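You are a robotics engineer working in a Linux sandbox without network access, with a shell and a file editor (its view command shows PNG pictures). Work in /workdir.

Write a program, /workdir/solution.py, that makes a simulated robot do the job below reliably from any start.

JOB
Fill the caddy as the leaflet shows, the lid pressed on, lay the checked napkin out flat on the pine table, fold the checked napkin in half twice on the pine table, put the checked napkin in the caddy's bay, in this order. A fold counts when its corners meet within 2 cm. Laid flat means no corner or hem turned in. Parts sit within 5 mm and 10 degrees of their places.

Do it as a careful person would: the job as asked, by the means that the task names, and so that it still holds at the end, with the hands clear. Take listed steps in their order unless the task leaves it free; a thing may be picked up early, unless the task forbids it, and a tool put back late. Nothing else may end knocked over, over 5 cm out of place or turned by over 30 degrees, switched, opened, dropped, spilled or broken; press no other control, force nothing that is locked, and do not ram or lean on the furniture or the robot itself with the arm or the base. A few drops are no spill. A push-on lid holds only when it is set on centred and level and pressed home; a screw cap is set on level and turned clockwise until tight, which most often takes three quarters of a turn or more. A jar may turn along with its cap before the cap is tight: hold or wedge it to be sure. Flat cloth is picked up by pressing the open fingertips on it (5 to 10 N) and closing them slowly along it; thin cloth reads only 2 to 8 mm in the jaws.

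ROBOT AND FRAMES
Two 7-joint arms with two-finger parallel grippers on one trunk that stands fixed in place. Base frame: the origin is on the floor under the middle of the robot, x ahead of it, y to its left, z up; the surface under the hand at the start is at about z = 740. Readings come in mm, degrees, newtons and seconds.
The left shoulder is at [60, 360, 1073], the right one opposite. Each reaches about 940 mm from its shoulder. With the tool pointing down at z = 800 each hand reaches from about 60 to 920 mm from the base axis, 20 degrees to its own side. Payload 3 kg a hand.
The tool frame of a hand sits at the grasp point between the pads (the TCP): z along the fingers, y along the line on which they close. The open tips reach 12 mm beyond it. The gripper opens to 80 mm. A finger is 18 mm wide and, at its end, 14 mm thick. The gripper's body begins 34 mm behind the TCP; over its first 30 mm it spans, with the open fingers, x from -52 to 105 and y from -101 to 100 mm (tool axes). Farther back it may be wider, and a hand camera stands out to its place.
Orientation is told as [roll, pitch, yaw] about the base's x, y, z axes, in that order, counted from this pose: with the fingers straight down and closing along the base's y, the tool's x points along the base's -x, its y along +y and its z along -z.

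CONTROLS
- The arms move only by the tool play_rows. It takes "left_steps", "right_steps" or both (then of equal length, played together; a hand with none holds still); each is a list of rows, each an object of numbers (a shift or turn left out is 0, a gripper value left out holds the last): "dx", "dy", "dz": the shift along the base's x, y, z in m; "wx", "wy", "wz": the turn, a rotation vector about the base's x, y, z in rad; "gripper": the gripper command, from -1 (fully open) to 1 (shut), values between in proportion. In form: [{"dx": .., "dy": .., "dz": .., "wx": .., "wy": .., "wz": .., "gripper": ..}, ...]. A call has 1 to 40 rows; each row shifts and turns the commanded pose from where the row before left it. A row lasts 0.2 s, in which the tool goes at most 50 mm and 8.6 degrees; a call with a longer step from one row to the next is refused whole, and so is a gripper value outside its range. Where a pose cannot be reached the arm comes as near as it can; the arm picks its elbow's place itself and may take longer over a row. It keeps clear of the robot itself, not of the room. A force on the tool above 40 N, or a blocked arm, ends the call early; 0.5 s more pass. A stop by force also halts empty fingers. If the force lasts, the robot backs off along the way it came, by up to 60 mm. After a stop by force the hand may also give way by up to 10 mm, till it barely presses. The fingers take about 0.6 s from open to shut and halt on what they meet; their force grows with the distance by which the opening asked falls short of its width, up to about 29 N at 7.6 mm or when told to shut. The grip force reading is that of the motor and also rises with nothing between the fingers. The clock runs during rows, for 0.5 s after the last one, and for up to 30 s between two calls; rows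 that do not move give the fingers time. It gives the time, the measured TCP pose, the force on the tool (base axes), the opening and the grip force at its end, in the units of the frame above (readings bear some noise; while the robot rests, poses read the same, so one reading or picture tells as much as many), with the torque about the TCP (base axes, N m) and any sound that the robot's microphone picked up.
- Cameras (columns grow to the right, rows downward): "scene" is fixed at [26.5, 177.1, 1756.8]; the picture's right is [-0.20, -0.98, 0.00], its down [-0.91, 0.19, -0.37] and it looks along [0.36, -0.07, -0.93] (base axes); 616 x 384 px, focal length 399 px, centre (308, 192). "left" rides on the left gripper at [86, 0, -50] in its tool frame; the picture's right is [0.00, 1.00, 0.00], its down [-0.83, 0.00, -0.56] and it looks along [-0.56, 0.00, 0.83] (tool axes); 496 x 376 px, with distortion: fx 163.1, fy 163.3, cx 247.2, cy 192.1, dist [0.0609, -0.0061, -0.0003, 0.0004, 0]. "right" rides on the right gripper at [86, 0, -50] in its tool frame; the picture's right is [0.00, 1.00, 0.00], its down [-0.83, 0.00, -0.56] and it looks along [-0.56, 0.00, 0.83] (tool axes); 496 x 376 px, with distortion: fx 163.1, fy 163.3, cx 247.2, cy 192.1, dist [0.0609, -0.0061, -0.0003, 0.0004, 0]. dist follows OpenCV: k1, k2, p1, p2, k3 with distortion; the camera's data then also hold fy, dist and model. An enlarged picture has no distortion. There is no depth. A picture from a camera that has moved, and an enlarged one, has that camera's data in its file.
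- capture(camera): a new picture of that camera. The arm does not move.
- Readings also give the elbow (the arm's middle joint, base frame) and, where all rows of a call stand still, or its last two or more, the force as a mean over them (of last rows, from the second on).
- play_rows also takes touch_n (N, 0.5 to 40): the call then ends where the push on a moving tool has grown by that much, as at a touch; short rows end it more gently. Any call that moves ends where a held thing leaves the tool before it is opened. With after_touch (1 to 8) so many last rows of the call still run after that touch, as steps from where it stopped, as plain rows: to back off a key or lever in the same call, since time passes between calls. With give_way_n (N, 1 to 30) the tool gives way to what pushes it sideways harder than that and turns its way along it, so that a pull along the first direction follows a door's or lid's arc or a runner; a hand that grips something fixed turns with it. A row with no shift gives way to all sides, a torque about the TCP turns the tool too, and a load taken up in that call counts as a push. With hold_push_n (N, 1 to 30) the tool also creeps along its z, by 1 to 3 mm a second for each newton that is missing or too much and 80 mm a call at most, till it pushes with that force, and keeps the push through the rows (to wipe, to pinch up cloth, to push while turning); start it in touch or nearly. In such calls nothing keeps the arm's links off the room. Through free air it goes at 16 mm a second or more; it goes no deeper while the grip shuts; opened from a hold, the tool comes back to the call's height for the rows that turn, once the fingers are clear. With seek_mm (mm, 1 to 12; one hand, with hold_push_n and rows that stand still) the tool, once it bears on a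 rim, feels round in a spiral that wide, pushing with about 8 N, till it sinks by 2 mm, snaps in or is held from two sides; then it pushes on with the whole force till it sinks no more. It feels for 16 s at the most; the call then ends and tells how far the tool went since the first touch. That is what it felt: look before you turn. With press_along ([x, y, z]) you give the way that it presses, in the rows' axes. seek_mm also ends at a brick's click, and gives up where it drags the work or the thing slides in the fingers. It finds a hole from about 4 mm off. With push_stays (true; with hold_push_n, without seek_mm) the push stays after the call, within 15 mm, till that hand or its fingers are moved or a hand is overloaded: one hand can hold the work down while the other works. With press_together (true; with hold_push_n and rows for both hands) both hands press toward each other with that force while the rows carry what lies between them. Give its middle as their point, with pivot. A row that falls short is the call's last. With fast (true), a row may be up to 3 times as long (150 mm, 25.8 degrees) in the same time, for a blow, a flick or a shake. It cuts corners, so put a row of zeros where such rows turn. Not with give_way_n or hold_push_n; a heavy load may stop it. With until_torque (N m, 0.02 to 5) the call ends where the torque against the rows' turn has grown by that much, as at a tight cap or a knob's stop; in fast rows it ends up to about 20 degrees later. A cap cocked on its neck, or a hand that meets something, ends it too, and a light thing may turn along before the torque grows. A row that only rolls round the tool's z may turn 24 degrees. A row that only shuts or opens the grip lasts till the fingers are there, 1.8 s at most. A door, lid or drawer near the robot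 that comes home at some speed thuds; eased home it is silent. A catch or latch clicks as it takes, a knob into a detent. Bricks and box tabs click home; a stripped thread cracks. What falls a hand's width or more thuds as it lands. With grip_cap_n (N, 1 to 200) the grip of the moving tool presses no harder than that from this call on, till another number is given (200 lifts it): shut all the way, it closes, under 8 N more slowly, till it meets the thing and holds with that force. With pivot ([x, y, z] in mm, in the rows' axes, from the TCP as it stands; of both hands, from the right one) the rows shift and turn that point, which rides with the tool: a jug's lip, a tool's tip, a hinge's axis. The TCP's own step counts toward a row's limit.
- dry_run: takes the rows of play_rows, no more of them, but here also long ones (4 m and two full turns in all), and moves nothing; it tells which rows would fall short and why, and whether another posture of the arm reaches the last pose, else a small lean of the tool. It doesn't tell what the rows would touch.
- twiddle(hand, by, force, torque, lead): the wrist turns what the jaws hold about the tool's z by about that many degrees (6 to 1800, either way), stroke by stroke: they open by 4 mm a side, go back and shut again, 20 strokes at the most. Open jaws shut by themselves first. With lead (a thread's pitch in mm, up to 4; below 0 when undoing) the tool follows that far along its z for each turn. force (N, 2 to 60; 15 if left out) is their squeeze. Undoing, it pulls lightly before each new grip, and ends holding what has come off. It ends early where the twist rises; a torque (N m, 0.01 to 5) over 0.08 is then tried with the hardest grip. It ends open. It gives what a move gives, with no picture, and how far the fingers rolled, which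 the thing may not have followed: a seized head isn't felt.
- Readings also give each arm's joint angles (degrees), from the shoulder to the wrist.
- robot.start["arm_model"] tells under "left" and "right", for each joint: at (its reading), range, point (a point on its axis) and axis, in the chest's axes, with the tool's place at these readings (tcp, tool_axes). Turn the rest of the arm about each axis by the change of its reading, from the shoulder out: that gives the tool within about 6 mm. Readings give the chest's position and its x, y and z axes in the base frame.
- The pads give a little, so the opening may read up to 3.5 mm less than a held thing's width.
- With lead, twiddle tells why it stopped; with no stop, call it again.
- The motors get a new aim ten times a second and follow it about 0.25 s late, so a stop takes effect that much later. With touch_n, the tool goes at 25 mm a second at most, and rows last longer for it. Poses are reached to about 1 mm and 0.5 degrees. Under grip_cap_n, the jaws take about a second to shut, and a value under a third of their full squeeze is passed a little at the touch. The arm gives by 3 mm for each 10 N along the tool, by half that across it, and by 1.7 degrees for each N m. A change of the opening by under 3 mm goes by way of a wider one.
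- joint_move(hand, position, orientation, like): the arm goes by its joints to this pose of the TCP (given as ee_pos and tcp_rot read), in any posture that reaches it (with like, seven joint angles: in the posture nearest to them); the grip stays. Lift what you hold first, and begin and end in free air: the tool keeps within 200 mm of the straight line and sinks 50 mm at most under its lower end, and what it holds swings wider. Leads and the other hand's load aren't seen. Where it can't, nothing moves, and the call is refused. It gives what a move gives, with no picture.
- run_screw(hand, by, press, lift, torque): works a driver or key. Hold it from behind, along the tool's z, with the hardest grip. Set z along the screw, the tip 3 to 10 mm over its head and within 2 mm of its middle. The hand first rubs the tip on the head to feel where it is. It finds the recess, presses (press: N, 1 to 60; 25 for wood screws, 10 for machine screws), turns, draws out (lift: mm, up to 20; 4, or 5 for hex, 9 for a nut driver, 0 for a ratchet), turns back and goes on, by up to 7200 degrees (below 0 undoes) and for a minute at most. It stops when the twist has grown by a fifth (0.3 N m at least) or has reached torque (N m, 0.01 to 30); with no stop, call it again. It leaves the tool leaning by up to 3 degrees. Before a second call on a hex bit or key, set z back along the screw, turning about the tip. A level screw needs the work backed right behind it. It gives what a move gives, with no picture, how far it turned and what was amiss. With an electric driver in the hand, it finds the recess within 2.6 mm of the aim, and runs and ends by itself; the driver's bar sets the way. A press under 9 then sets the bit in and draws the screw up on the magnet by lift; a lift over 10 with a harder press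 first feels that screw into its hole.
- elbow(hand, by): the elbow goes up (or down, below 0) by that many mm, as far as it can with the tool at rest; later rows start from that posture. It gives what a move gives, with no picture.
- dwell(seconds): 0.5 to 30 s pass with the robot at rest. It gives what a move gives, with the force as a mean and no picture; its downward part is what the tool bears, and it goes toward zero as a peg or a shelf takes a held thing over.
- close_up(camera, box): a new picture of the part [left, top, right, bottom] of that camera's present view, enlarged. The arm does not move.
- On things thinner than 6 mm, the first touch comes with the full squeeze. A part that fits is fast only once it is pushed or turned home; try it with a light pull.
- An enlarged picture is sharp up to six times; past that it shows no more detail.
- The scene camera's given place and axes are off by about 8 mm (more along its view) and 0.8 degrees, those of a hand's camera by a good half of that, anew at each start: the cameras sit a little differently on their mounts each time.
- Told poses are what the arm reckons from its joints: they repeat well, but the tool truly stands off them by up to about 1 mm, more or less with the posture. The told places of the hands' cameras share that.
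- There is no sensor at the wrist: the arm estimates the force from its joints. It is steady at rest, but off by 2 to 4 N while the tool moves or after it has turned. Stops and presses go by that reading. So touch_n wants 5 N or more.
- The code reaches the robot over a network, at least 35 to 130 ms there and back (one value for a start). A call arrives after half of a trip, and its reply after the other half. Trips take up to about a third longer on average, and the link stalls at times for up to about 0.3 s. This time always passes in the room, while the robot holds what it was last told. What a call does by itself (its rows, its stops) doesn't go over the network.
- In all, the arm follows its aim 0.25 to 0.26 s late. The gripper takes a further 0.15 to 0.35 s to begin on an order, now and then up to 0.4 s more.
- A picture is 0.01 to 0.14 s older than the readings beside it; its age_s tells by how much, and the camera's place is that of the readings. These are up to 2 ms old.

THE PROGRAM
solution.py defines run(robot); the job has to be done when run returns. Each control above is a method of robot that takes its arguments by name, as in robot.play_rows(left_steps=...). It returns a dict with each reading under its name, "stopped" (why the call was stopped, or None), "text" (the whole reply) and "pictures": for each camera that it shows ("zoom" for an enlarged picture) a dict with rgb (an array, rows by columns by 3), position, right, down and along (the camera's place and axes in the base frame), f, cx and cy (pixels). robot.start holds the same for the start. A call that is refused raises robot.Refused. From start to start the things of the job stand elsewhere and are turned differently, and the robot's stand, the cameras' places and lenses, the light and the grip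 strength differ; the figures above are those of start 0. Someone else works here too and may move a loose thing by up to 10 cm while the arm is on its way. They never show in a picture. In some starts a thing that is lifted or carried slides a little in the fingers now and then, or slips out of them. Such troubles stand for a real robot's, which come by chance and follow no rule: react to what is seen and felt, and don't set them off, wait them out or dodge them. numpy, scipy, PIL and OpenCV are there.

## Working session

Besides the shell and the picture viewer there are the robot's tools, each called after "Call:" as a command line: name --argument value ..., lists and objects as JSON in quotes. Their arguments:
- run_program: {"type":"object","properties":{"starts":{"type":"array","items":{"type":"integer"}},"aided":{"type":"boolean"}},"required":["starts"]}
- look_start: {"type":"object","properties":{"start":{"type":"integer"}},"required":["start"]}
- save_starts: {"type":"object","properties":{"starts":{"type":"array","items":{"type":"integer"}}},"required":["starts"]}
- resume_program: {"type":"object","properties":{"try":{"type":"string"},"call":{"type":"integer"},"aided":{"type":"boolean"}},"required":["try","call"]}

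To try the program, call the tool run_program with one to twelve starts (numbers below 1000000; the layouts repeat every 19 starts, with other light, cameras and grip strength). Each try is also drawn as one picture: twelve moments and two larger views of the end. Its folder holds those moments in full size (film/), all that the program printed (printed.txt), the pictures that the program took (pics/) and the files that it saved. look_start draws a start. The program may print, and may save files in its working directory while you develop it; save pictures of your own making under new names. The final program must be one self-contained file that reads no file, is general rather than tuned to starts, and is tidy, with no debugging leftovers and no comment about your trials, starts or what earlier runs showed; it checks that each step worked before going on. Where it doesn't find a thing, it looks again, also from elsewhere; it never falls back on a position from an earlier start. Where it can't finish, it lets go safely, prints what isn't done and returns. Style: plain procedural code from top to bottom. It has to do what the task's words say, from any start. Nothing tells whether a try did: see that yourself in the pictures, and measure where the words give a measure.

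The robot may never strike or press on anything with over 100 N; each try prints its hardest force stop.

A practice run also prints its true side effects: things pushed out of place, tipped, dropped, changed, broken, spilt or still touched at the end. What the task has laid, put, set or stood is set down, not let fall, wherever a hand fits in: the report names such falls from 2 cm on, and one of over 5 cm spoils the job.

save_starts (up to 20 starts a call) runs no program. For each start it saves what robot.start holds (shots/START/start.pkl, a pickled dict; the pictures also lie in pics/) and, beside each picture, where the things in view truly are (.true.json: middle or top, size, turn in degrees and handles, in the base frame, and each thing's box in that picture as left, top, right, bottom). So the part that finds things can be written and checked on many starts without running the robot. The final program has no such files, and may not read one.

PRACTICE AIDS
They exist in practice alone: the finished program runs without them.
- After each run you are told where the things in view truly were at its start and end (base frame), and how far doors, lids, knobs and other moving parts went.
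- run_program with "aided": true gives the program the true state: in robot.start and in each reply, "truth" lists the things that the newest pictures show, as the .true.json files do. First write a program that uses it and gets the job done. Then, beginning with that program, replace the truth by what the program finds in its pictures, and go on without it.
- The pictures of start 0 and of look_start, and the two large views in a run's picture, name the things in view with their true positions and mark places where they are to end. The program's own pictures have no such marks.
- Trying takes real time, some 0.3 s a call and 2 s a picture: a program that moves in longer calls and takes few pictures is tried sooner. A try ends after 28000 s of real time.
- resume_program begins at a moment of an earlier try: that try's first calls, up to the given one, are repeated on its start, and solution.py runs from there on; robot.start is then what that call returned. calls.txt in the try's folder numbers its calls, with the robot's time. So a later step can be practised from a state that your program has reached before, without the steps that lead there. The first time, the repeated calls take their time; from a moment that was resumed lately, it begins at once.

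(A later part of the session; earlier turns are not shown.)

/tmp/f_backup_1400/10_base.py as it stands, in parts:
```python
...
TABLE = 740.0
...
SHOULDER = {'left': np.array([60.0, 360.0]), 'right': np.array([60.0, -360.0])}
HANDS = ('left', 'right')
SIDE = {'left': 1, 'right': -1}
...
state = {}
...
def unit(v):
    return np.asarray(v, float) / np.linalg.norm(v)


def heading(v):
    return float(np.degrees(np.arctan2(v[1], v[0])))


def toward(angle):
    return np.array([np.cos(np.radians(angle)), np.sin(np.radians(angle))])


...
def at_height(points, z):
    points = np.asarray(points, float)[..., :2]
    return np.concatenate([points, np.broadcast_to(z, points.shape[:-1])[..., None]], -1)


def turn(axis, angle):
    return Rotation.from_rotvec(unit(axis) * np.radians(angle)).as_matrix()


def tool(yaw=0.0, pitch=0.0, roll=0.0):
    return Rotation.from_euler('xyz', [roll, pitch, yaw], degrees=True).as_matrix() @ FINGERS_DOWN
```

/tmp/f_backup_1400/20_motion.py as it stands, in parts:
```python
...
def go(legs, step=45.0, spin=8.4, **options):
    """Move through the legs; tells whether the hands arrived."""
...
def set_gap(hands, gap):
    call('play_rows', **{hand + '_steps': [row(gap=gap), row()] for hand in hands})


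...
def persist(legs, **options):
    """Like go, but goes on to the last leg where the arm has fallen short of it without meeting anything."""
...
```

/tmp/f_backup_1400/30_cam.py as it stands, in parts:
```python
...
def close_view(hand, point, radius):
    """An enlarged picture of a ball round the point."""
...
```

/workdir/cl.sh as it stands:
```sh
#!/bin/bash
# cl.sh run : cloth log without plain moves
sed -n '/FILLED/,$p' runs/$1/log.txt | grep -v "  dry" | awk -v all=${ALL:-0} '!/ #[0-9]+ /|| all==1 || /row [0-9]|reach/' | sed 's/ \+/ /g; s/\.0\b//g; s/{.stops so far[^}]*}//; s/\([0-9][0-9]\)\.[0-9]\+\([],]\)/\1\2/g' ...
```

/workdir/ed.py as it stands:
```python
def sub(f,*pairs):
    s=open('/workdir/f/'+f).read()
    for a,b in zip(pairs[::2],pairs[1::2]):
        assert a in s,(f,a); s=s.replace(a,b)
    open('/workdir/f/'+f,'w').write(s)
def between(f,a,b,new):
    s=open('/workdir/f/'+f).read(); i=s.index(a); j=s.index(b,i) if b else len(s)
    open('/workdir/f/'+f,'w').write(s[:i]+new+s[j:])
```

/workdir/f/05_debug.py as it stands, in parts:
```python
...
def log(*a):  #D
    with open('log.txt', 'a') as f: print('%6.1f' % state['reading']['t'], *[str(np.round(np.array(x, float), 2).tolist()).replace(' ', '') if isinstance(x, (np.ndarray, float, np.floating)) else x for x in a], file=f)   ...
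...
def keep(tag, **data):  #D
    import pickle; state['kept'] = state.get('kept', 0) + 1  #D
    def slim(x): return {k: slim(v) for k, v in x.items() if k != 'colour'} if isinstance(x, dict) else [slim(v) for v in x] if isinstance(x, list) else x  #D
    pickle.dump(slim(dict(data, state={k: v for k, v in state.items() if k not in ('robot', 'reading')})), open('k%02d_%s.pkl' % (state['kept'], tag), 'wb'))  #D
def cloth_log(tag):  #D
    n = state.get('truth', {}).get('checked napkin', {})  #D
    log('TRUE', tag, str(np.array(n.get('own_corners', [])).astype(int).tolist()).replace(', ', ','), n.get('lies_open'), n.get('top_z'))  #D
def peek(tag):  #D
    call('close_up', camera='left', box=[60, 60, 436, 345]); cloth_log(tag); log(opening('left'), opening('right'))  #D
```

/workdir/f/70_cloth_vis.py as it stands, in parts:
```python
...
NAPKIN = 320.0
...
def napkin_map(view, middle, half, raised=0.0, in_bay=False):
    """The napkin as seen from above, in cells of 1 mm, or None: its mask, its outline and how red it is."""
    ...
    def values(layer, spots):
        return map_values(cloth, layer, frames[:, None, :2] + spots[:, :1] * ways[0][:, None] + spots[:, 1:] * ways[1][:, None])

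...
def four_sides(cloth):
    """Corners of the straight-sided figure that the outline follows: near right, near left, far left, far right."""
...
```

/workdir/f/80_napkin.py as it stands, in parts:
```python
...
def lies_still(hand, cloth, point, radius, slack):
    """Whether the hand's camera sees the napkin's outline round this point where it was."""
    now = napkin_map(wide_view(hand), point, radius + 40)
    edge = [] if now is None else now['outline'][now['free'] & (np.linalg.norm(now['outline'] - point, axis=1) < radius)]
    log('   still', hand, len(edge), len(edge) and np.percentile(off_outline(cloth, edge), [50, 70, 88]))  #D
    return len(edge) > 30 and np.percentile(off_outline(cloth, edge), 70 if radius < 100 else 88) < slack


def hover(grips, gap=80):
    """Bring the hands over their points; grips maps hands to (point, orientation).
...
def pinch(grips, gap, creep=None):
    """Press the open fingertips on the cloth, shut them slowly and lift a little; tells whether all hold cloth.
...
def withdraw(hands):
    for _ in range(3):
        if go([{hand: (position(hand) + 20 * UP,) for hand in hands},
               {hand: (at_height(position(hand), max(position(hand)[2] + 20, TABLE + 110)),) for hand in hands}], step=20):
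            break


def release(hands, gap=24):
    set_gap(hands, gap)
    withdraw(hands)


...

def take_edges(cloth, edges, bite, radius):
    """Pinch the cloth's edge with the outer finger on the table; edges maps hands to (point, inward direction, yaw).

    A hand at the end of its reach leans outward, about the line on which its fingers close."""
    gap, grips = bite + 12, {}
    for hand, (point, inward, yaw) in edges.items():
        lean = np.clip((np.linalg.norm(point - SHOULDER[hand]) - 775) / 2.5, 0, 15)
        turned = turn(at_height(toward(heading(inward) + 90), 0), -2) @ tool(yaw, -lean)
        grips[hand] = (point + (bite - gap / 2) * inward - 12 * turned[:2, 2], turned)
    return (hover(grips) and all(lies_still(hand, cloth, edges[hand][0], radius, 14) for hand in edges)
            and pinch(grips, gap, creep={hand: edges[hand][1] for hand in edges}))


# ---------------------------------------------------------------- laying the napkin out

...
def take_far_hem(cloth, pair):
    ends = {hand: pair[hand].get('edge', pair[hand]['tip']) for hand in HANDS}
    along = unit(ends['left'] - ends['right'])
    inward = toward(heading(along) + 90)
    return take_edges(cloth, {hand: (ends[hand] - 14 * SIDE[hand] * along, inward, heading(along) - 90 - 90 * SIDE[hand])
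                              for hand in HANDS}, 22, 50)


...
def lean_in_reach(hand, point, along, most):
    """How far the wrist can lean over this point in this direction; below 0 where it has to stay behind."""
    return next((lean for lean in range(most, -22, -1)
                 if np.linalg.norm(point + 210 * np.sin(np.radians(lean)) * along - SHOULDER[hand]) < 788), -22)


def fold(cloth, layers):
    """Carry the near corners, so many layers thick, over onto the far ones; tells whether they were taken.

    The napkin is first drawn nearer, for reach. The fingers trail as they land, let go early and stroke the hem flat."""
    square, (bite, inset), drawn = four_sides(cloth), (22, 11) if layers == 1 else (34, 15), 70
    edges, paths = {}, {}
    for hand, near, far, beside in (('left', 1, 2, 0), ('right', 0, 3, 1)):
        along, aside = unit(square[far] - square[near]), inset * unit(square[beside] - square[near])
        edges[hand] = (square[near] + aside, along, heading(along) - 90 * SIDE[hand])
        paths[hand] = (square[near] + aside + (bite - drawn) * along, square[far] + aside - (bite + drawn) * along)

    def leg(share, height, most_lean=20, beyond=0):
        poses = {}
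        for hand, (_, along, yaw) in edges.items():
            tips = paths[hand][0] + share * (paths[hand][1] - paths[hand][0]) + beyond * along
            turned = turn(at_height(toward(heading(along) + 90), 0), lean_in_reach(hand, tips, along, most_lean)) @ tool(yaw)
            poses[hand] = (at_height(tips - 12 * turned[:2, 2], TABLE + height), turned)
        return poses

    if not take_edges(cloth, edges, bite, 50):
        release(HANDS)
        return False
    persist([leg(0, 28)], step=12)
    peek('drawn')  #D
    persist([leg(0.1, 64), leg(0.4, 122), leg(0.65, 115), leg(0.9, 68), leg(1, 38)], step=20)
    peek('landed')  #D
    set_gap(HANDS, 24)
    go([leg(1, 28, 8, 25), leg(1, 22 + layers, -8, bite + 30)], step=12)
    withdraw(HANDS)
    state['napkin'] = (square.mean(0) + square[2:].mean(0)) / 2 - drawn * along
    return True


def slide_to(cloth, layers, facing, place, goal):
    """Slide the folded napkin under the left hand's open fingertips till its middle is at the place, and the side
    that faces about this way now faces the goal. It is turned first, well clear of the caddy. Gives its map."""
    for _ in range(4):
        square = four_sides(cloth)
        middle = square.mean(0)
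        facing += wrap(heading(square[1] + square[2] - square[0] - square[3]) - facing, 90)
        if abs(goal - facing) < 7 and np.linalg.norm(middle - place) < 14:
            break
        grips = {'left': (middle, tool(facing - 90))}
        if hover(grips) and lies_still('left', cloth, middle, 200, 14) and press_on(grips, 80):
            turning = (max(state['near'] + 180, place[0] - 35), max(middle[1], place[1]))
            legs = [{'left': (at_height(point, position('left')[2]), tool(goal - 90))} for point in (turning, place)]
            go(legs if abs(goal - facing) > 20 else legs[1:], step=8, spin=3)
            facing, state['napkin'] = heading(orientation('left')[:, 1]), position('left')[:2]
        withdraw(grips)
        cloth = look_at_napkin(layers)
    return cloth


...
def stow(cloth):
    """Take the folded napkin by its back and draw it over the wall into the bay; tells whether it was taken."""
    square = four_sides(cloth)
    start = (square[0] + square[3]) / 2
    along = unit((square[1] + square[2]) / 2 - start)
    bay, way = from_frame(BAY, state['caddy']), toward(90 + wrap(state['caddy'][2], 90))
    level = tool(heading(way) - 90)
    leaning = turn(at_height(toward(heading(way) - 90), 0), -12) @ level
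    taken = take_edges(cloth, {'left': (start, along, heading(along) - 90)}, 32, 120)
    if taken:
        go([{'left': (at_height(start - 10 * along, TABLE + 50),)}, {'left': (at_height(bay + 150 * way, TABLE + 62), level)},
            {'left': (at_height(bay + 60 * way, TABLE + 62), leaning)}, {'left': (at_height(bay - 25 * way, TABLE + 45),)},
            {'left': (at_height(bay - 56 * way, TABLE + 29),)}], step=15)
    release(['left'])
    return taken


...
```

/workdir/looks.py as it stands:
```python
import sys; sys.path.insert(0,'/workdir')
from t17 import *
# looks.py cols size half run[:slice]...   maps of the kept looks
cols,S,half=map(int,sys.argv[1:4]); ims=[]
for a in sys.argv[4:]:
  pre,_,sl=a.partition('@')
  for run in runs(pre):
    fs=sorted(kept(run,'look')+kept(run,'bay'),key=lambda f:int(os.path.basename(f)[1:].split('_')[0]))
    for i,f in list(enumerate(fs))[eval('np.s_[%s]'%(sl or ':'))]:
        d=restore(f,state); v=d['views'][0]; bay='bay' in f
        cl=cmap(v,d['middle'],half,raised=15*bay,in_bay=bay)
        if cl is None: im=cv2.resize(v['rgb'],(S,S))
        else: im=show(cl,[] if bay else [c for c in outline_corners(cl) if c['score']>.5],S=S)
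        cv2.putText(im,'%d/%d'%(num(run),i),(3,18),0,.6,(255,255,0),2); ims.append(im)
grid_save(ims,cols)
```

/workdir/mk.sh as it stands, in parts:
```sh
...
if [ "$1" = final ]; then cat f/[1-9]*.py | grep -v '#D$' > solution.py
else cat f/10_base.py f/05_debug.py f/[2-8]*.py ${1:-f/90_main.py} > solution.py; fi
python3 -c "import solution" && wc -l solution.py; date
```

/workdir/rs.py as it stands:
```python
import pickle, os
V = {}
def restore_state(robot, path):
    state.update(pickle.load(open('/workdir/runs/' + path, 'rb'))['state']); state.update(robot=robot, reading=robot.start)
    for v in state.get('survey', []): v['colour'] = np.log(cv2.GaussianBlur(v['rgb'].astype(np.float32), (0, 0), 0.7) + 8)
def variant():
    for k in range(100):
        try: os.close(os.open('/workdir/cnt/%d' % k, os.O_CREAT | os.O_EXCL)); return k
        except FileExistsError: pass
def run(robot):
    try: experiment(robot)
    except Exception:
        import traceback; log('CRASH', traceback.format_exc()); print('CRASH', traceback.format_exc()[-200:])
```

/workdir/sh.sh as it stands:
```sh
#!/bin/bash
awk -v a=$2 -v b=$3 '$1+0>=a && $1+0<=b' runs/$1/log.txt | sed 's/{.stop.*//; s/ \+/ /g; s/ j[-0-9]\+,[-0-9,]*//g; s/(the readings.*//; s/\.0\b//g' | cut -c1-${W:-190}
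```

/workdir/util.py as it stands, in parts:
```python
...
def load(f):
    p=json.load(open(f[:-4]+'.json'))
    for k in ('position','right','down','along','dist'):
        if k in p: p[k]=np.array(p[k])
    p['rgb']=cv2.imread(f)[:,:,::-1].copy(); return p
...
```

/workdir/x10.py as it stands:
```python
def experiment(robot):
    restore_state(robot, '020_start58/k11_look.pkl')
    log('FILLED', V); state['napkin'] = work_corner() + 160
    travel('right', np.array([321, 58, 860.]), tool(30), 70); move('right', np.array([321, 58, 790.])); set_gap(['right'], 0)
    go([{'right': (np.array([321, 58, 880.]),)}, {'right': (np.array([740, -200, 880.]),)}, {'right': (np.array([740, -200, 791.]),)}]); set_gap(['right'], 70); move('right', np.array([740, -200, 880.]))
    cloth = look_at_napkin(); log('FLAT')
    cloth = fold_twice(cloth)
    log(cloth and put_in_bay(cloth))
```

```bash
cd /workdir; ALL=1 W=170 ./cl.sh 045_start58 | sed -n '8,200p' | sed 's/ j[-0-9]*,[-0-9,]*//g; s/(the readings.*//; s/force passed its limit at//' ; python3 looks.py 4 300 260 045_start58
```

```text
 103.6 #59 R[400,-539,1049][0.3,0,-10] F[1.9,3.5,-1] g79.6 
 105.2 #60 L[588,233,1039][0.4,14,0.3] F[-3.5,-3.6,2.1] g79.6 
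 105.2 TRUE look [[666,405,749],[676,86,741],[367,72,743],[357,388,755]] 0.95 755
 105.2 FLAT
 105.2 QUAD [[371,66],[352,393],[670,410],[675,91]] [328,319,319,305] [3,2,3,2] 4.52 0.99
 108.9 #63 L[478,392,821][2.1,-0.2,-87] F[-1.1,-1.7,2.1] g79.6 
 110.2 #64 L[357,382,804][2.1,-0.1,-87] F[-0.3,0,2.3] g79.6 
 114.2 #65 L[358,382,804][2,-0.1,-87] F[0.3,0.2,2.1] g79.6 R[374,76,820][-1.8,0.1,94] F[0.6,0.5,0.6] g79.6 
 114.2 still left 87 [1.41,4,7]
 114.2 still right 100 [2.24,3,3.22]
 117.3 #68 L[358,381,763][1.9,0,-87] F[0.3,-1.5,1.5] g33.8 R[375,77,764][-2.2,-0.2,94] F[1.1,0.3,-1.8] g34.4 
 119.9 #69 L[356,383,753][1.7,0.2,-87] F[1.8,-0.3,1.4] g34.2 R[375,77,753][-2,-0.2,94] F[0.4,1.4,1] g34.4 row 8 (left hand): 
 121.5 #70 L[358,383,753][1.7,0.2,-87] F[0.2,-0.3,6.4] g31.2 
 121.5 press 2.1 -3.7
 123 #71 
 123 press -7.3 -0.7
 124.4 #72 
 124.4 press 2.7 0
 125.8 #73 
 127.2 #74 L[363,383,753][1.8,0.2,-87] F[-1.4,-0.9,3.3] g25.6 R[379,77,752][-1.9,-0.1,94] F[-2.3,-1,4.8] g23.6 
 129.7 #75 L[367,383,753][1.7,0.1,-87] F[-1.4,0.8,2.5] g16.8 R[383,77,753][-2.2,-0.2,94] F[-1.2,-0.8,7.3] g15.6 
 131.6 #76 L[372,384,753][1.8,0.1,-87] F[-1.6,2.3,4.3] g7.8 R[387,77,753][-2.1,-0.2,94] F[-2.3,0.1,7] g8.4 
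 137.5 #77 L[375,384,753][1.8,0.1,-87] F[-2.2,1,7.2] g1.8 R[392,78,753][-2.2,-0.3,94] F[-0.7,1,6.9] g2.2 
 138.5 #78 L[376,384,769][1.7,0.1,-87] F[-1.9,-1.7,0.6] g1.8 R[392,78,767][-2.1,-0.2,94] F[-0.5,1,-0.9] g2 
 138.5 pinch 1.8 2
 140.3 #79 L[308,379,768][-19,0.3,-87] F[0.8,-0.9,-0.5] g1.8 R[326,73,768][20,0,94] F[1.4,-0.1,0.4] g2.2 
 140.3 TRUE drawn [[611,393,750],[619,75,741],[323,66,757],[308,386,767]] 0.95 769
 140.3 1.8 2.2
 145.3 #81 L[583,394,777][-20,-0.3,-86] F[-2.2,-0.5,1.5] g1.8 R[587,95,778][19,-0.1,94] F[0.2,0.3,1.1] g2.2 
 145.3 TRUE landed [[614,393,750],[619,75,741],[584,88,766],[583,401,776]] 0.51 778
 145.3 1.8 2.2
 146.8 #83 L[583,394,777][-20,-0.3,-86] F[-2.6,-1.5,2.1] g23.8 R[587,95,778][19,-0.1,94] F[0.4,0.5,0.4] g24.2 
 148.8 #84 L[629,396,763][8.1,0.3,-87] F[0,1.9,2.2] g23.8 R[633,98,763][-7.7,0,94] F[-1.3,0.8,-0.1] g24.2 
 150.4 #85 L[629,396,848][7.9,0.3,-87] F[-0.7,0.8,0.2] g23.8 R[633,97,849][-8,0.1,94] F[-0.1,0.1,-1.2] g24.2 
 154.6 #86 R[399,-540,1050][0.5,-0.2,-9.9] F[1.7,5.3,-0.4] g80 
 157.4 #87 L[560,238,1039][0.1,14,0.4] F[-3.8,-5.2,1.3] g80 
 157.4 TRUE look [[613,393,750],[619,75,741],[611,84,755],[592,404,741]] 0.51 755
 157.4 FOLDED 1
 157.4 QUAD [[461,71],[445,395],[617,405],[616,79]] [325,173,326,154] [1,0,10,1] 9.72 0.52
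 159.9 #90 L[534,238,820][0.1,0.3,1.2] F[-3,-2.5,1] g80 
 159.9 elbow left [69,30,-50,136,45,33,-16] [191, 192, 1321]
 161.5 #91 {'left hand out of reach, approached as far as the arm can': 'row 1', 'stops so far': '1, the hardest at 41 N'}
 161.5 still left 485 [1,1.41,2]
 163.8 #93 L[534,237,764][0.1,-0.2,1.2] F[-3,-2.7,2.1] g80 
 166 #94 L[535,237,753][0,-0.3,1.1] F[-5.7,-3.9,12] g80 
 166 press -3.7
 167.4 #95 
 167.4 press 0.6
 176.1 #96 L[478,169,753][0,0.2,-90] F[-1.5,1.6,7.5] g80 
 177.1 #97 L[477,154,753][0,0.2,-90] F[-0.4,4.5,9.1] g80 
 178.7 #98 L[475,154,847][0,0.3,-89] F[-2.9,-1.6,3] g80 
 181.5 #99 L[512,154,1038][-0.1,15,0.2] F[-5.4,-5.1,-0.1] g80 
 181.5 TRUE look [[634,79,749],[311,78,741],[320,86,755],[645,100,741]] 0.51 755
 181.5 QUAD [[315,78],[312,234],[634,249],[646,74]] [156,322,175,332] [0,0,1,11] 10.89 0.53
 185.2 #102 L[429,161,821][2,0.1,-87] F[-1.8,1.1,2.7] g80 
 186.6 #103 L[322,219,804][2,0,-87] F[-0.9,-0.8,2.2] g80 
 190.6 #104 L[323,219,804][1.9,0.1,-87] F[1.1,-0.5,1.7] g80 R[324,92,819][-1.9,0,89] F[0.9,0.5,1.4] g80 
 190.6 still left 113 [1,1,1]
 190.6 still right 116 [1,1,1.41]
 192.9 #107 L[323,219,764][2.1,-0.2,-87] F[0.9,-1.8,0.8] g45.8 R[325,93,764][-1.9,-0.1,89] F[0,0.1,0.8] g45.8 
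 195.2 #108 L[322,219,753][1.8,-0.1,-87] F[-3.1,0.3,12] g45.8 R[324,93,753][-1.9,-0.1,89] F[-0.6,-0.6,9.2] g46 
 195.2 press -4.2 -1.4
 196.6 #109 
 196.6 press -1.7 -1.3
 198 #110 L[326,219,753][2.1,-0.1,-87] F[0,0.1,7.6] g38.2 R[327,93,753][-1.9,-0.1,89] F[-4.4,-0.5,8.5] g38.2 
 199.4 #111 L[330,220,753][1.8,0,-87] F[-2.6,1.1,10] g30.6 R[332,93,753][-1.9,-0.1,89] F[-0.1,-0.2,0.4] g30.4 row 2 (left hand): force passed its lim
 200.5 #112 
 202.6 #113 L[335,220,753][2.2,-0.1,-87] F[-0.7,1.1,18] g22.4 R[336,94,753][-2.4,-0.2,89] F[-2.8,0,6.7] g23 
 204.3 #114 L[338,219,754][2.3,-0.2,-87] F[0.8,1.4,3.2] g15.2 R[339,94,753][-1.9,-0.2,89] F[-0.2,-0.6,1.4] g15.2 row 2 (left hand): force passed its 
 205.5 #115 row 2 (left hand):  40 N 
 206.6 #116 row 2 (left hand):  40 N 
 208 #117 L[343,219,753][2.6,-0.3,-87] F[-3,0.5,4.3] g8.2 R[344,96,754][-2.1,-0.3,89] F[-0.2,0.4,-0.2] g6.8 row 2 (left hand): force passed its limit
 210.1 #118 L[344,219,754][2.9,-0.4,-87] F[0.5,-0.9,1.9] g7 R[345,96,754][-2.1,-0.3,89] F[-0.1,-0.2,2.3] g6.8 row 2 (left hand): force passed its lim
 211.5 #119 L[344,218,753][2.9,-0.4,-87] F[-1.7,0.6,2.8] g7 row 2 (left hand):  40 N 
 212.7 #120 L[348,218,754][3.1,-0.4,-87] F[-1.7,-0.2,0.8] g2.8 R[349,98,754][-2.2,-0.4,89] F[-0.6,0.9,0.1] g2.4 row 2 (left hand): force passed its l
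 213.8 #121 row 2 (left hand):  40 N 
 215.2 #122 row 2 (left hand):  40 N 
 216.3 #123 L[349,218,769][3.3,-0.6,-87] F[-0.4,-0.4,0.7] g2.8 R[350,98,769][-2.2,-0.4,89] F[-0.1,-1.1,-1.1] g2.4 
 216.3 pinch 2.8 2.4
 218.1 #124 L[281,217,768][-20,-0.2,-87] F[-1.7,-0.8,2.5] g2.8 R[283,93,768][19,-0.2,89] F[0.2,0.8,-0.4] g2.4 
 218.1 TRUE drawn [[568,70,749],[278,81,756],[287,82,781],[577,89,741]] 0.48 781
 218.1 2.8 2.4
 222.7 #126 L[534,227,776][-19,0.1,-87] F[-2.2,-10,1.9] g2.8 R[544,93,778][20,-0.1,89] F[-0.4,9,1.4] g2.4 
 222.7 TRUE landed [[568,70,749],[540,81,766],[549,84,789],[577,89,741]] 0.26 789
 222.7 2.8 2.4
 225 #128 L[534,227,776][-20,0.3,-87] F[-1.6,-0.8,-0.4] g23.6 R[544,94,777][20,0.1,89] F[-1,-0.4,0.1] g24.4 
 226.9 #129 L[593,234,765][8.2,-0.2,-87] F[-1.8,0.9,1.1] g23.6 R[606,86,765][-7.8,0.2,89] F[-0.9,0.6,0.2] g24.4 
 228.5 #130 L[593,235,849][8.1,-0.2,-87] F[0.6,0.6,1.1] g23.6 R[606,85,848][-7.8,0.1,89] F[0.1,0.7,-0.7] g24.4 
 232.9 #131 R[399,-539,1050][0.1,0,-10] F[-0.1,4,-1.7] g79.6 
 235.7 #132 L[524,161,1038][0.2,15,0.2] F[-4.9,-4.7,1.1] g80 
 235.7 TRUE look [[568,69,748],[579,90,758],[583,90,742],[577,88,741]] 0.26 765
 235.7 FOLDED 2
 235.7 QUAD [[423,75],[425,238],[582,243],[582,69]] [163,157,175,159] [2,6,1,15] 14.67 0.26
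 235.7 None
```

View /workdir/v/a.png

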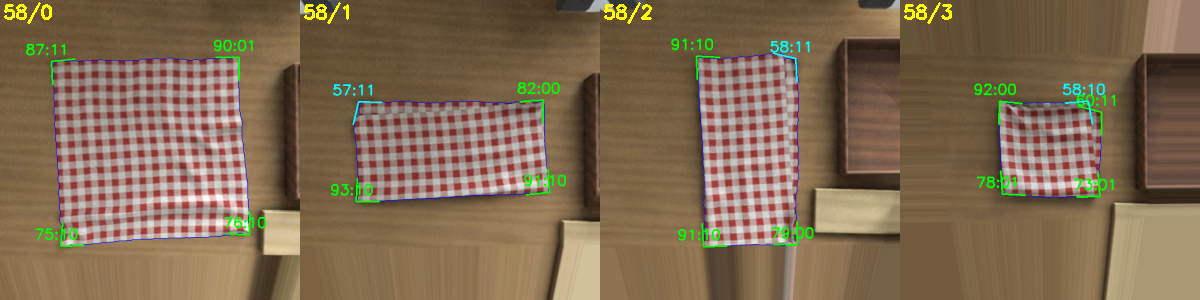

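```bash
cd /workdir; python3 - <<'E'
from ed import *
between('80_napkin.py','def take_edges(','# ---------------------------------------------------------------- laying','''def corner_by_hems(hand, tip, ways):
    """Where the hand's camera sees the two edges meet that leave a corner near this point in these directions."""
    view = close_view(hand, at_height(tip + 15 * ways.sum(0), TABLE), 60)
    cloth = napkin_map(view, tip, 90)
    keep('hems', views=[view], middle=tip, tip=tip, ways=ways); was = tip  #D
    for way, other in [ways, ways[::-1]] * 2 if cloth else ():
        across, along = np.array([way, other]) @ (cloth['outline'][cloth['free']] - tip).T
        edge = across[(np.abs(across) < 25) & (np.abs(along - 32) < 20)]
        if len(edge) > 20:
            tip = tip + np.median(edge) * way
    log('hems', hand, tip, ways @ (tip - was))  #D
    return tip


def edge_grips(edges, bite):
    """Grips with the outer finger on the table; edges maps hands to (point, inward direction, yaw).

    A hand at the end of its reach leans outward, about the line on which its fingers close."""
    grips = {}
    for hand, (point, inward, yaw) in edges.items():
        lean = np.clip((np.linalg.norm(point - SHOULDER[hand]) - 775) / 2.5, 0, 15)
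        turned = turn(at_height(toward(heading(inward) + 90), 0), -2) @ tool(yaw, -lean)
        grips[hand] = (point + (bite / 2 - 6) * inward - 12 * turned[:2, 2], turned)
    return grips


def hover_at_edges(cloth, edges, bite, radius):
    """Bring the hands over the edges; tells whether the napkin still lies there."""
    return hover(edge_grips(edges, bite)) and all(lies_still(hand, cloth, edges[hand][0], radius, 14) for hand in edges)


def pinch_edges(edges, bite):
    return pinch(edge_grips(edges, bite), bite + 12, creep={hand: edges[hand][1] for hand in edges})


''')
sub('80_napkin.py','''    return take_edges(cloth, {hand: (ends[hand] - 14 * SIDE[hand] * along, inward, heading(along) - 90 - 90 * SIDE[hand])
                              for hand in HANDS}, 22, 50)''','''    edges = {hand: (ends[hand] - 14 * SIDE[hand] * along, inward, heading(along) - 90 - 90 * SIDE[hand]) for hand in HANDS}
    return hover_at_edges(cloth, edges, 22, 50) and pinch_edges(edges, 22)''',
'''    taken = take_edges(cloth, {'left': (start, along, heading(along) - 90)}, 32, 120)
''','''    edges = {'left': (start, along, heading(along) - 90)}
    taken = hover_at_edges(cloth, edges, 32, 120) and pinch_edges(edges, 32)
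''')
between('80_napkin.py','def fold(cloth, layers):','def slide_to(','''def fold(cloth, layers):
    """Carry the near corners, so many layers thick, over onto the far ones; tells whether they were taken.

    The napkin is first drawn nearer, for reach. The fingers trail as they land, let go early and stroke the hem flat."""
    square = four_sides(cloth)
    near, far = {'left': square[1], 'right': square[0]}, {'left': square[2], 'right': square[3]}
    along = unit(sum(far.values()) - sum(near.values()))
    leftward, drawn = toward(heading(along) + 90), 70 * along
    bite, insets = (22, {'left': -11, 'right': 11}) if layers == 1 else (34, {'left': -26, 'right': 13})

    def edges():
        return {hand: (near[hand] + insets[hand] * leftward, along, heading(along) - 90 * SIDE[hand]) for hand in HANDS}

    def leg(share, height, most_lean=20, beyond=0):
        poses = {}
        for hand in HANDS:
            tips = starts[hand] + share * (ends[hand] - starts[hand]) + beyond * along
            lean = lean_in_reach(hand, tips, along, most_lean)
            turned = turn(at_height(leftward, 0), lean) @ tool(heading(along) - 90 * SIDE[hand])
            poses[hand] = (at_height(tips - 12 * turned[:2, 2], TABLE + height), turned)
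        return poses

    taken = hover_at_edges(cloth, edges(), bite, 50)
    if taken:
        near = {hand: corner_by_hems(hand, near[hand], np.array([along, -SIDE[hand] * leftward])) for hand in HANDS}
    if not taken or not pinch_edges(edges(), bite):
        release(HANDS)
        return False
    starts = {hand: near[hand] + insets[hand] * leftward + bite * along - drawn for hand in HANDS}
    ends = {hand: starts[hand] + (NAPKIN - 2 * bite) * along for hand in HANDS}
    persist([leg(0, 28)], step=12)
    peek('drawn')  #D
    persist([leg(0.1, 64), leg(0.4, 122), leg(0.65, 115), leg(0.87, 78)], step=20)
    far = {hand: corner_by_hems(hand, far[hand] - 0.9 * drawn, np.array([-along, -SIDE[hand] * leftward])) for hand in HANDS}
    cloth_log('aimed')  #D
    aside = np.mean([(far[hand] - near[hand]) @ leftward for hand in HANDS[layers - 1:]])
    ends = {hand: starts[hand] + ((far[hand] - starts[hand]) @ along - bite) * along + aside * leftward for hand in HANDS}
    persist([leg(1, 38)], step=15)
    peek('landed')  #D
    set_gap(HANDS, 24)
    go([leg(1, 28, 8, 25), leg(1, 22 + layers, -8, bite + 30)], step=12)
    withdraw(HANDS)
    state['napkin'] = sum(far.values()) / 2 - NAPKIN / 4 * along
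    return True


''')
sub('05_debug.py',"    import pickle; state['kept']","    import pickle; state['kept']")
E
grep -n "take_edges" f/*.py
rm -f cnt/*; cat rs.py x10.py > /tmp/main.py; ./mk.sh /tmp/main.py
```

```text
1647 solution.py
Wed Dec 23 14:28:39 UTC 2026
```

Call:
resume_program --try "020_start58" --call 56 --aided true

```text
start 58: the program ran to its end; ended at 238 s after 96 calls; force stops 15, the hardest at 42 N; side effects: none; picture: runs/046_start58/film.png
truly, at the start (base frame, mm): supper caddy middle [545.0, -141.0, 755.0], turned -90.0 degrees; chili shaker middle [321.0, 58.0, 772.0], turned 103.0 degrees; salt shaker middle [382.0, -105.0, 784.0], turned 91.0 degrees; pepper shaker middle [314.0, -112.0, 772.0], turned -141.0 degrees; butter pot middle [313.0, -287.0, 766.0], turned 72.0 degrees; butter pot lid middle [403.0, -339.0, 753.0], turned -16.0 degrees; checked napkin middle [534.0, 210.0, 755.0], its own corners [[571.0, 241.0, 741.0], [617.0, 161.0, 756.0], [542.0, 89.0, 741.0], [450.0, 322.0, 741.0]], 33% lying open; pine table top [695.0, 150.0, 740.0], turned 90.0 degrees; caddy's bay top [545.0, -105.0, 746.0], turned 90.0 degrees; shaker board middle [369.0, -111.0, 746.0], turned -92.0 degrees
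truly, at the end (base frame, mm): supper caddy middle [545.0, -141.0, 755.0], turned -90.0 degrees; chili shaker middle [741.0, -201.0, 772.0], turned 103.0 degrees; salt shaker middle [382.0, -105.0, 784.0], turned 91.0 degrees; pepper shaker middle [314.0, -112.0, 772.0], turned -141.0 degrees; butter pot middle [313.0, -287.0, 766.0], turned 72.0 degrees; butter pot lid middle [403.0, -339.0, 753.0], turned -16.0 degrees; checked napkin middle [501.0, 140.0, 743.0], its own corners [[575.0, 51.0, 744.0], [570.0, 76.0, 755.0], [581.0, 79.0, 755.0], [577.0, 53.0, 744.0]], 27% lying open; pine table top [695.0, 150.0, 740.0], turned 90.0 degrees; caddy's bay top [545.0, -105.0, 746.0], turned 90.0 degrees; shaker board middle [369.0, -111.0, 746.0], turned -92.0 degrees; caddy leaflet middle [917.0, 128.0, 873.0], turned -91.0 degrees
```

```bash
cd /workdir; ALL=1 W=170 ./cl.sh 046_start58 | sed -n '10,200p' | sed 's/ j[-0-9]*,[-0-9,]*//g; s/(the readings.*//; s/force passed its limit at//' | grep -v "press\|still"; python3 looks.py 4 300 260 046_start58
```

```text
 105.2 TRUE look [[666,405,749],[676,86,741],[367,72,743],[357,388,755]] 0.95 755
 105.2 FLAT
 105.2 QUAD [[371,66],[352,393],[670,410],[675,91]] [328,319,319,305] [3,2,4,2] 4.52 0.99
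 109 #63 L[479,392,820][2,-0.1,-86] F[-0.3,-1.4,1.7] g79.6 
 111.1 #64 L[357,381,803][2,0,-86] F[-1.5,0.8,1.9] g79.6 
 115 #65 R[374,76,820][-1.9,0,94] F[0.7,0.3,0.6] g79.6 
 115 hems left [351,388] [-0.84,4.41]
 115 hems right [368,67] [-1.94,2.27]
 117.6 #70 L[356,378,764][1.9,0.2,-86] F[-0.5,-1,1.5] g33.8 R[373,78,763][-1.8,0,93] F[0.4,1,-1.1] g34.4 
 120.4 #71 L[357,378,754][1.5,0.2,-86] F[0.5,1.6,-0.4] g34.6 R[373,79,753][-1.8,0,93] F[0.9,0.5,-0.2] g34.4 row 8 (left hand): force passed its limit 
 122 #72 L[357,378,753][1.8,0.2,-86] F[3,-2,16] g30.4 
 123.5 #73 
 124.9 #74 
 126.3 #75 L[357,378,753][1.8,0.2,-86] F[7,-0.2,20] g30.2 
 128.3 #76 L[360,378,753][1.8,0.5,-86] F[0.2,0,15] g25.6 R[377,80,753][-1.7,-0.1,94] F[-2,0.4,5.6] g25.6 
 129.4 #77 L[363,378,753][1.8,0.3,-86] F[-2.5,0,5.3] g16.6 R[381,79,753][-1.7,-0.1,94] F[0.5,-0.9,2.5] g15.6 row 2 (left hand): force passed its limit
 131.2 #78 R[381,81,753][-1.7,-0.1,94] F[-1.3,0,5.5] g19.8 
 133.1 #79 L[367,378,753][1.7,0.3,-86] F[-2.3,0.5,14] g8 R[385,81,753][-2,-0.3,94] F[-1.1,0.4,7.8] g7.6 
 134.3 #80 L[371,379,753][2,0.3,-86] F[-4.4,-1,22] g1.6 R[389,81,753][-1.6,-0.4,94] F[-2.3,0.5,5.9] g2 
 135.3 #81 L[371,379,767][1.7,0.2,-86] F[-1.8,0.5,1] g1.6 R[389,80,767][-1.5,-0.3,94] F[0.1,0.1,-0.3] g2 
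 135.3 pinch 1.6 2
 137.2 #82 L[307,375,767][-20,0.4,-86] F[0,0.8,3.1] g1.6 R[324,76,768][19,0.1,94] F[2.3,0.9,0.1] g2 
 137.2 TRUE drawn [[610,392,750],[616,72,741],[320,68,756],[308,379,766]] 0.95 768
 137.2 1.6 2
 141.3 #84 L[547,390,818][-20,-0.2,-86] F[-1,-0.3,2.9] g1.6 R[563,91,817][19,0.1,94] F[-1.1,-0.2,1] g2 
 141.3 hems left [613,395] [-5.12,11]
 141.3 hems right [616,74] [-2.8,-12]
 141.3 TRUE aimed [[610,392,750],[616,72,741],[560,84,806],[548,394,817]] 0.51 818
 143.4 #87 L[596,383,777][-19,-0.1,-86] F[-2.6,0.1,1.1] g1.6 R[597,83,778][19,0.1,93] F[-0.8,0.9,-0.2] g2 
 143.4 TRUE landed [[610,392,750],[617,72,741],[594,76,767],[596,387,776]] 0.5 778
 143.4 1.6 2
 144.9 #89 L[596,383,777][-19,-0.1,-86] F[-1.8,0.2,1.5] g23.6 R[597,83,778][19,0.1,93] F[-0.7,0.5,0.8] g24 
 146.9 #90 L[642,386,763][8.1,0,-86] F[-1.5,-1.4,0.8] g23.6 R[644,86,763][-7.6,-0.1,94] F[-1.2,-0.1,-0.1] g24 
 148.8 #91 L[642,387,850][8,0,-86] F[1.2,1.7,1.1] g23.6 R[644,86,848][-8,-0.1,94] F[-0.9,0.8,-0.6] g24 
 153 #92 R[399,-539,1051][0.5,-0.1,-10] F[1.4,3.2,-1.7] g80 
 155.9 #93 L[570,229,1039][0.2,15,0.1] F[-3.4,-3.3,2.1] g79.6 
 155.9 TRUE look [[612,392,745],[617,72,741],[617,72,754],[609,395,745]] 0.5 754
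 155.9 FOLDED 1
 155.9 QUAD [[461,67],[453,390],[611,395],[622,73]] [324,158,323,161] [2,1,1,0] 3.33 0.5
 158.4 #96 L[537,231,819][-0.2,0.3,1.5] F[-3.1,-3.6,1.5] g79.6 
 158.4 elbow left [70,31,-50,135,46,33,-16] [190, 188, 1318]
 159.9 #97 {'left hand out of reach, approached as far as the arm can': 'row 1', 'stops so far': '2, the hardest at 42 N'}
 162.2 #99 L[537,231,764][-0.2,0.1,1.9] F[-4.3,-4.9,1.4] g79.6 
 164.4 #100 L[537,230,753][0,0.1,2] F[-6.7,-1.2,12] g79.8 
 165.8 #101 
 174.5 #102 L[479,161,753][0,0,-89] F[-0.3,3.5,10] g79.6 
 175.3 #103 L[478,153,753][0,-0.1,-89] F[-3.1,3.3,10] g79.6 
 176.9 #104 L[478,153,847][0,-0.1,-89] F[0,0.2,-1.1] g79.6 
 179.8 #105 L[512,154,1039][0.1,14,-0.2] F[-4.5,-3.5,1.2] g79.6 
 179.8 TRUE look [[640,78,744],[317,78,741],[318,79,754],[642,81,744]] 0.5 754
 179.8 QUAD [[315,73],[315,237],[638,236],[642,79]] [164,323,157,327] [3,1,1,2] 3.72 0.51
 183.4 #108 L[426,154,819][1.8,0.2,-89] F[-0.2,1.4,2.6] g79.6 
 184.6 #109 L[325,211,805][2,0,-89] F[1.2,1.4,2.4] g79.6 
 188.6 #110 R[325,86,820][-2.1,0.2,90] F[0.5,1.9,0] g80 
 188.6 hems left [315,228] [0.75,8.2]
 188.6 hems right [315,77] [0.1,4.47]
 191.3 #115 L[326,203,763][1.8,-0.2,-89] F[2.3,0.1,2.8] g45.6 R[325,91,763][-1.9,-0.2,90] F[0.6,-0.8,0.5] g46 
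 193.5 #116 L[326,202,753][1.6,-0.2,-89] F[-1,-0.4,10] g45.6 R[325,90,753][-1.9,-0.1,90] F[-1,-2.6,11] g46 
 194.9 #117 
 196.3 #118 L[330,202,753][1.6,-0.1,-89] F[-0.6,-0.6,3.1] g38.8 R[327,90,753][-2,-0.1,90] F[-1,-0.3,1.4] g38 row 2 (left hand): force passed its limit
 197.3 #119 
 198.9 #120 L[334,202,753][2,0.1,-89] F[0,-0.5,2.4] g30.6 R[331,91,753][-2,0,90] F[-0.9,-0.8,0.5] g30.2 row 2 (left hand):  4
 199.9 #121 
 201.2 #122 L[339,201,754][2,0,-89] F[0.4,0.1,3.3] g22.6 R[334,91,753][-2.2,0,90] F[-0.3,0,1] g20.4 row 2 (left hand):  40 N 
 203 #123 L[338,201,753][2,0.1,-89] F[-2.2,-1.2,2.4] g22.6 R[334,91,753][-2.4,0,90] F[-0.7,1.9,-0.3] g26.2 row 2 (left hand): force passed its limit a
 204.4 #124 R[334,93,753][-2.7,0,90] F[1.2,-0.2,-0.3] g26.4 row 2 (left hand):  40 N 
 206.3 #125 L[343,200,754][2.2,0,-89] F[-1.7,-0.2,3.8] g15.8 R[338,93,753][-2.7,0,90] F[0.2,0.3,1.3] g15.4 row 2 (left hand): force passed its limit a
 207.5 #126 L[343,200,753][2.2,-0.2,-89] F[-1.4,0.8,1.8] g18.2 row 2 (left hand):  40 N 
 208.6 #127 L[344,200,754][2.5,-0.2,-89] F[-0.2,0.1,2.9] g15.2 
 209.4 #128 L[344,199,754][2.5,-0.2,-89] F[-0.3,-1.4,1.8] g4.2 R[339,94,754][-2.9,0,90] F[1.3,0.7,0.6] g5.2 row 2 (left hand): force passed its limit 
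 210.7 #129 L[345,199,755][2.3,-0.2,-89] F[0.9,-0.5,2.9] g8 R[339,94,753][-3.1,0,90] F[1.2,-0.3,-0.5] g21.6 row 2 (left hand): force passed its limit 
 211.8 #130 L[345,199,753][2.2,-0.1,-89] F[0.6,0.5,3] g8 R[339,95,754][-3.1,-0.1,90] F[0.6,1,1.3] g8.6 row 2 (left hand):  40
 212.9 #131 L[350,198,754][2.3,-0.2,-89] F[-0.2,-0.6,7.1] g8 R[343,95,754][-3.2,-0.2,90] F[-0.6,-0.3,0.5] g8.4 row 1 (left hand): force passed its lim
 214.2 #132 L[350,199,755][2.1,-0.1,-90] F[-1.3,1.1,2.8] g1.8 R[343,95,754][-3.3,-0.4,90] F[1.6,-1.3,-1.2] g2.8 row 2 (left hand): force passed its li
 215.7 #133 L[350,199,754][2.1,-0.2,-90] F[-1.5,1.4,3.2] g1.8 row 2 (left hand):  40 N 
 216.8 #134 L[350,199,769][2.2,-0.1,-89] F[0.3,-0.7,0.8] g1.8 R[342,95,769][-3.2,-0.4,90] F[0.3,0.9,0.3] g2.8 
 216.8 pinch 1.8 2.8
 218.6 #135 L[283,202,768][-20,-0.3,-89] F[0.4,-2.6,2.5] g1.8 R[283,91,768][19,-0.1,90] F[1,2.9,0.1] g2.6 
 218.6 TRUE drawn [[575,52,744],[281,81,761],[279,75,758],[576,53,744]] 0.49 769
 218.6 1.8 2.6
 223.2 #137 L[503,204,817][-20,0.1,-89] F[-1.9,-2.9,1.8] g1.8 R[501,91,818][20,0,90] F[-1.8,4.7,0.4] g2.6 
 223.2 hems left [585,211] [-10,24]
 223.2 hems right [579,78] [0.13,0]
 223.2 TRUE aimed [[575,52,744],[500,82,811],[498,76,808],[576,53,744]] 0.28 820
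 225.1 #140 L[556,203,776][-20,0.2,-89] F[-2.1,-4.2,1] g1.8 R[550,91,777][20,0,90] F[-1.7,2.9,1.3] g2.6 
 225.1 TRUE landed [[575,52,744],[548,82,771],[546,76,767],[577,53,744]] 0.27 781
 225.1 1.8 2.6
 226.6 #142 L[556,204,777][-20,0.2,-89] F[-0.8,-1.1,1.2] g23.8 R[549,90,777][20,0,90] F[0.5,0.2,0.5] g23.6 
 228.6 #143 L[614,203,764][7.8,-0.2,-89] F[-0.7,1.9,1.9] g23.8 R[607,92,764][-8,0.2,90] F[-0.8,1.1,0.5] g23.6 
 230.2 #144 L[613,203,849][7.9,-0.2,-89] F[-0.7,1.9,-0.2] g23.8 R[607,91,849][-8,0.1,90] F[1.1,0.3,-0.5] g23.6 
 234.4 #145 R[398,-540,1051][0,0.1,-10] F[0.6,3.2,-1] g80 
 237.3 #146 L[538,144,1039][-0.1,15,0.1] F[-4.4,-3.4,1] g79.6 
 237.3 TRUE look [[575,51,744],[570,76,755],[581,79,755],[577,53,744]] 0.27 757
 237.3 FOLDED 2
 237.3 QUAD [[421,64],[421,224],[582,233],[582,53]] [161,161,181,161] [0,1,14,8] 13.99 0.26
 237.3 None
```

View /workdir/v/a.png

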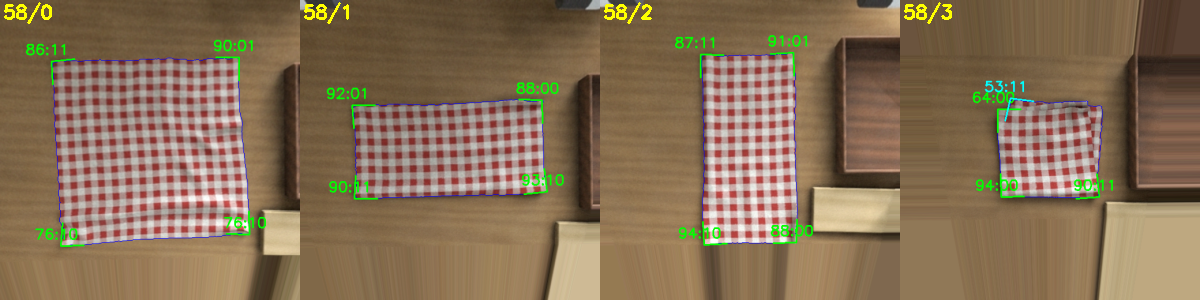

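```bash
cd /workdir; W=150 ./sh.sh 046_start58 117 135 | sed 's/\[[-0-9.]*,[-0-9.]*,-\?[89][0-9.]*\]//g'; W=150 ./sh.sh 046_start58 191 208 | sed 's/\[[-0-9.]*,[-0-9.]*,-\?[89][0-9.]*\] F/ F/g'; python3 - <<'E'
import pickle
s=pickle.load(open('shots/0/start.pkl','rb'))
print([ (j['range']) for j in (s['arm_model']['left']['joints'] if 'joints' in s['arm_model']['left'] else s['arm_model']['left'])])
E
```

```text
 117.6 #70 L[356.8,378.1,764.5] F[-0.5,-1,1.5] g33.8 R[373.5,78.7,763.8] F[0.4,1,-1.1] g34.4 
 120.4 #71 L[357.2,378.6,754.6] F[0.5,1.6,-0.4] g34.6 R[373.4,79.5,753.4] F[0.9,0.5,-0.2] g34.4 row 8 (left hand): force p
 122 #72 L[357.1,378.1,753.2] F[3,-2,16.7] g30.4 
 122 press -8.2 -2.8
 123.5 #73 
 123.5 press 1.9 -2
 124.9 #74 
 124.9 press 2.6 0.5
 126.3 #75 L[357,378,753.1] F[7,-0.2,20.7] g30.2 
 128.3 #76 L[360.5,378.6,753.1] F[0.2,0,15.1] g25.6 R[377.2,80.2,753.1] F[-2,0.4,5.6] g25.6 
 129.4 #77 L[363.9,378.2,753.1] F[-2.5,0,5.3] g16.6 R[381.7,79.9,753.2] F[0.5,-0.9,2.5] g15.6 row 2 (left hand): force 
 131.2 #78 R[381.5,81.1,753.2] F[-1.3,0,5.5] g19.8 
 133.1 #79 L[367.3,378.9,753.4] F[-2.3,0.5,14.4] g8 R[385,81.1,753.3] F[-1.1,0.4,7.8] g7.6 
 134.3 #80 L[371.6,379.8,753.3] F[-4.4,-1,22.8] g1.6 R[389.1,81.6,753.1] F[-2.3,0.5,5.9] g2 
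 191.3 #115 L[326.6,203.2,763.8] F[2.3,0.1,2.8] g45.6 R[325.9,91,763.8] F[0.6,-0.8,0.5] g46 
 193.5 #116 L[326.8,202.8,753] F[-1,-0.4,10.4] g45.6 R[325.6,90.9,753.1] F[-1,-2.6,11.8] g46 
 193.5 press -0.6 -4.3
 194.9 #117 
 194.9 press -1.5 0.6
 196.3 #118 L[330.3,202.6,753.4] F[-0.6,-0.6,3.1] g38.8 R[327.8,90.9,753.7] F[-1,-0.3,1.4] g38 row 2 (left hand): force pa
 197.3 #119 
 198.9 #120 L[334.2,202.3,753.4] F[0,-0.5,2.4] g30.6 R[331.3,91.3,753.8] F[-0.9,-0.8,0.5] g30.2 row 2 (left hand): force passe
 199.9 #121 
 201.2 #122 L[339,201.5,754.9] F[0.4,0.1,3.3] g22.6 R[334.8,91.3,753.6] F[-0.3,0,1] g20.4 row 2 (left hand): force passed its 
 203 #123 L[338.9,201.3,753.4] F[-2.2,-1.2,2.4] g22.6 R[334.1,91.9,753.7] F[-0.7,1.9,-0.3] g26.2 row 2 (left hand): force pa
 204.4 #124 R[334.9,93.1,753.8] F[1.2,-0.2,-0.3] g26.4 row 2 (left hand): force passed its limit at 40 N 
 206.3 #125 L[343.2,200.6,754.7] F[-1.7,-0.2,3.8] g15.8 R[338.8,93.3,753.7] F[0.2,0.3,1.3] g15.4 row 2 (left hand): force pa
 207.5 #126 L[343.5,200.4,753.7] F[-1.4,0.8,1.8] g18.2 row 2 (left hand): force passed its limit at 40 N Traceback (most recent call last):
  File "<stdin>", line 3, in <module>
TypeError: string indices must be integers, not 'str'
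```

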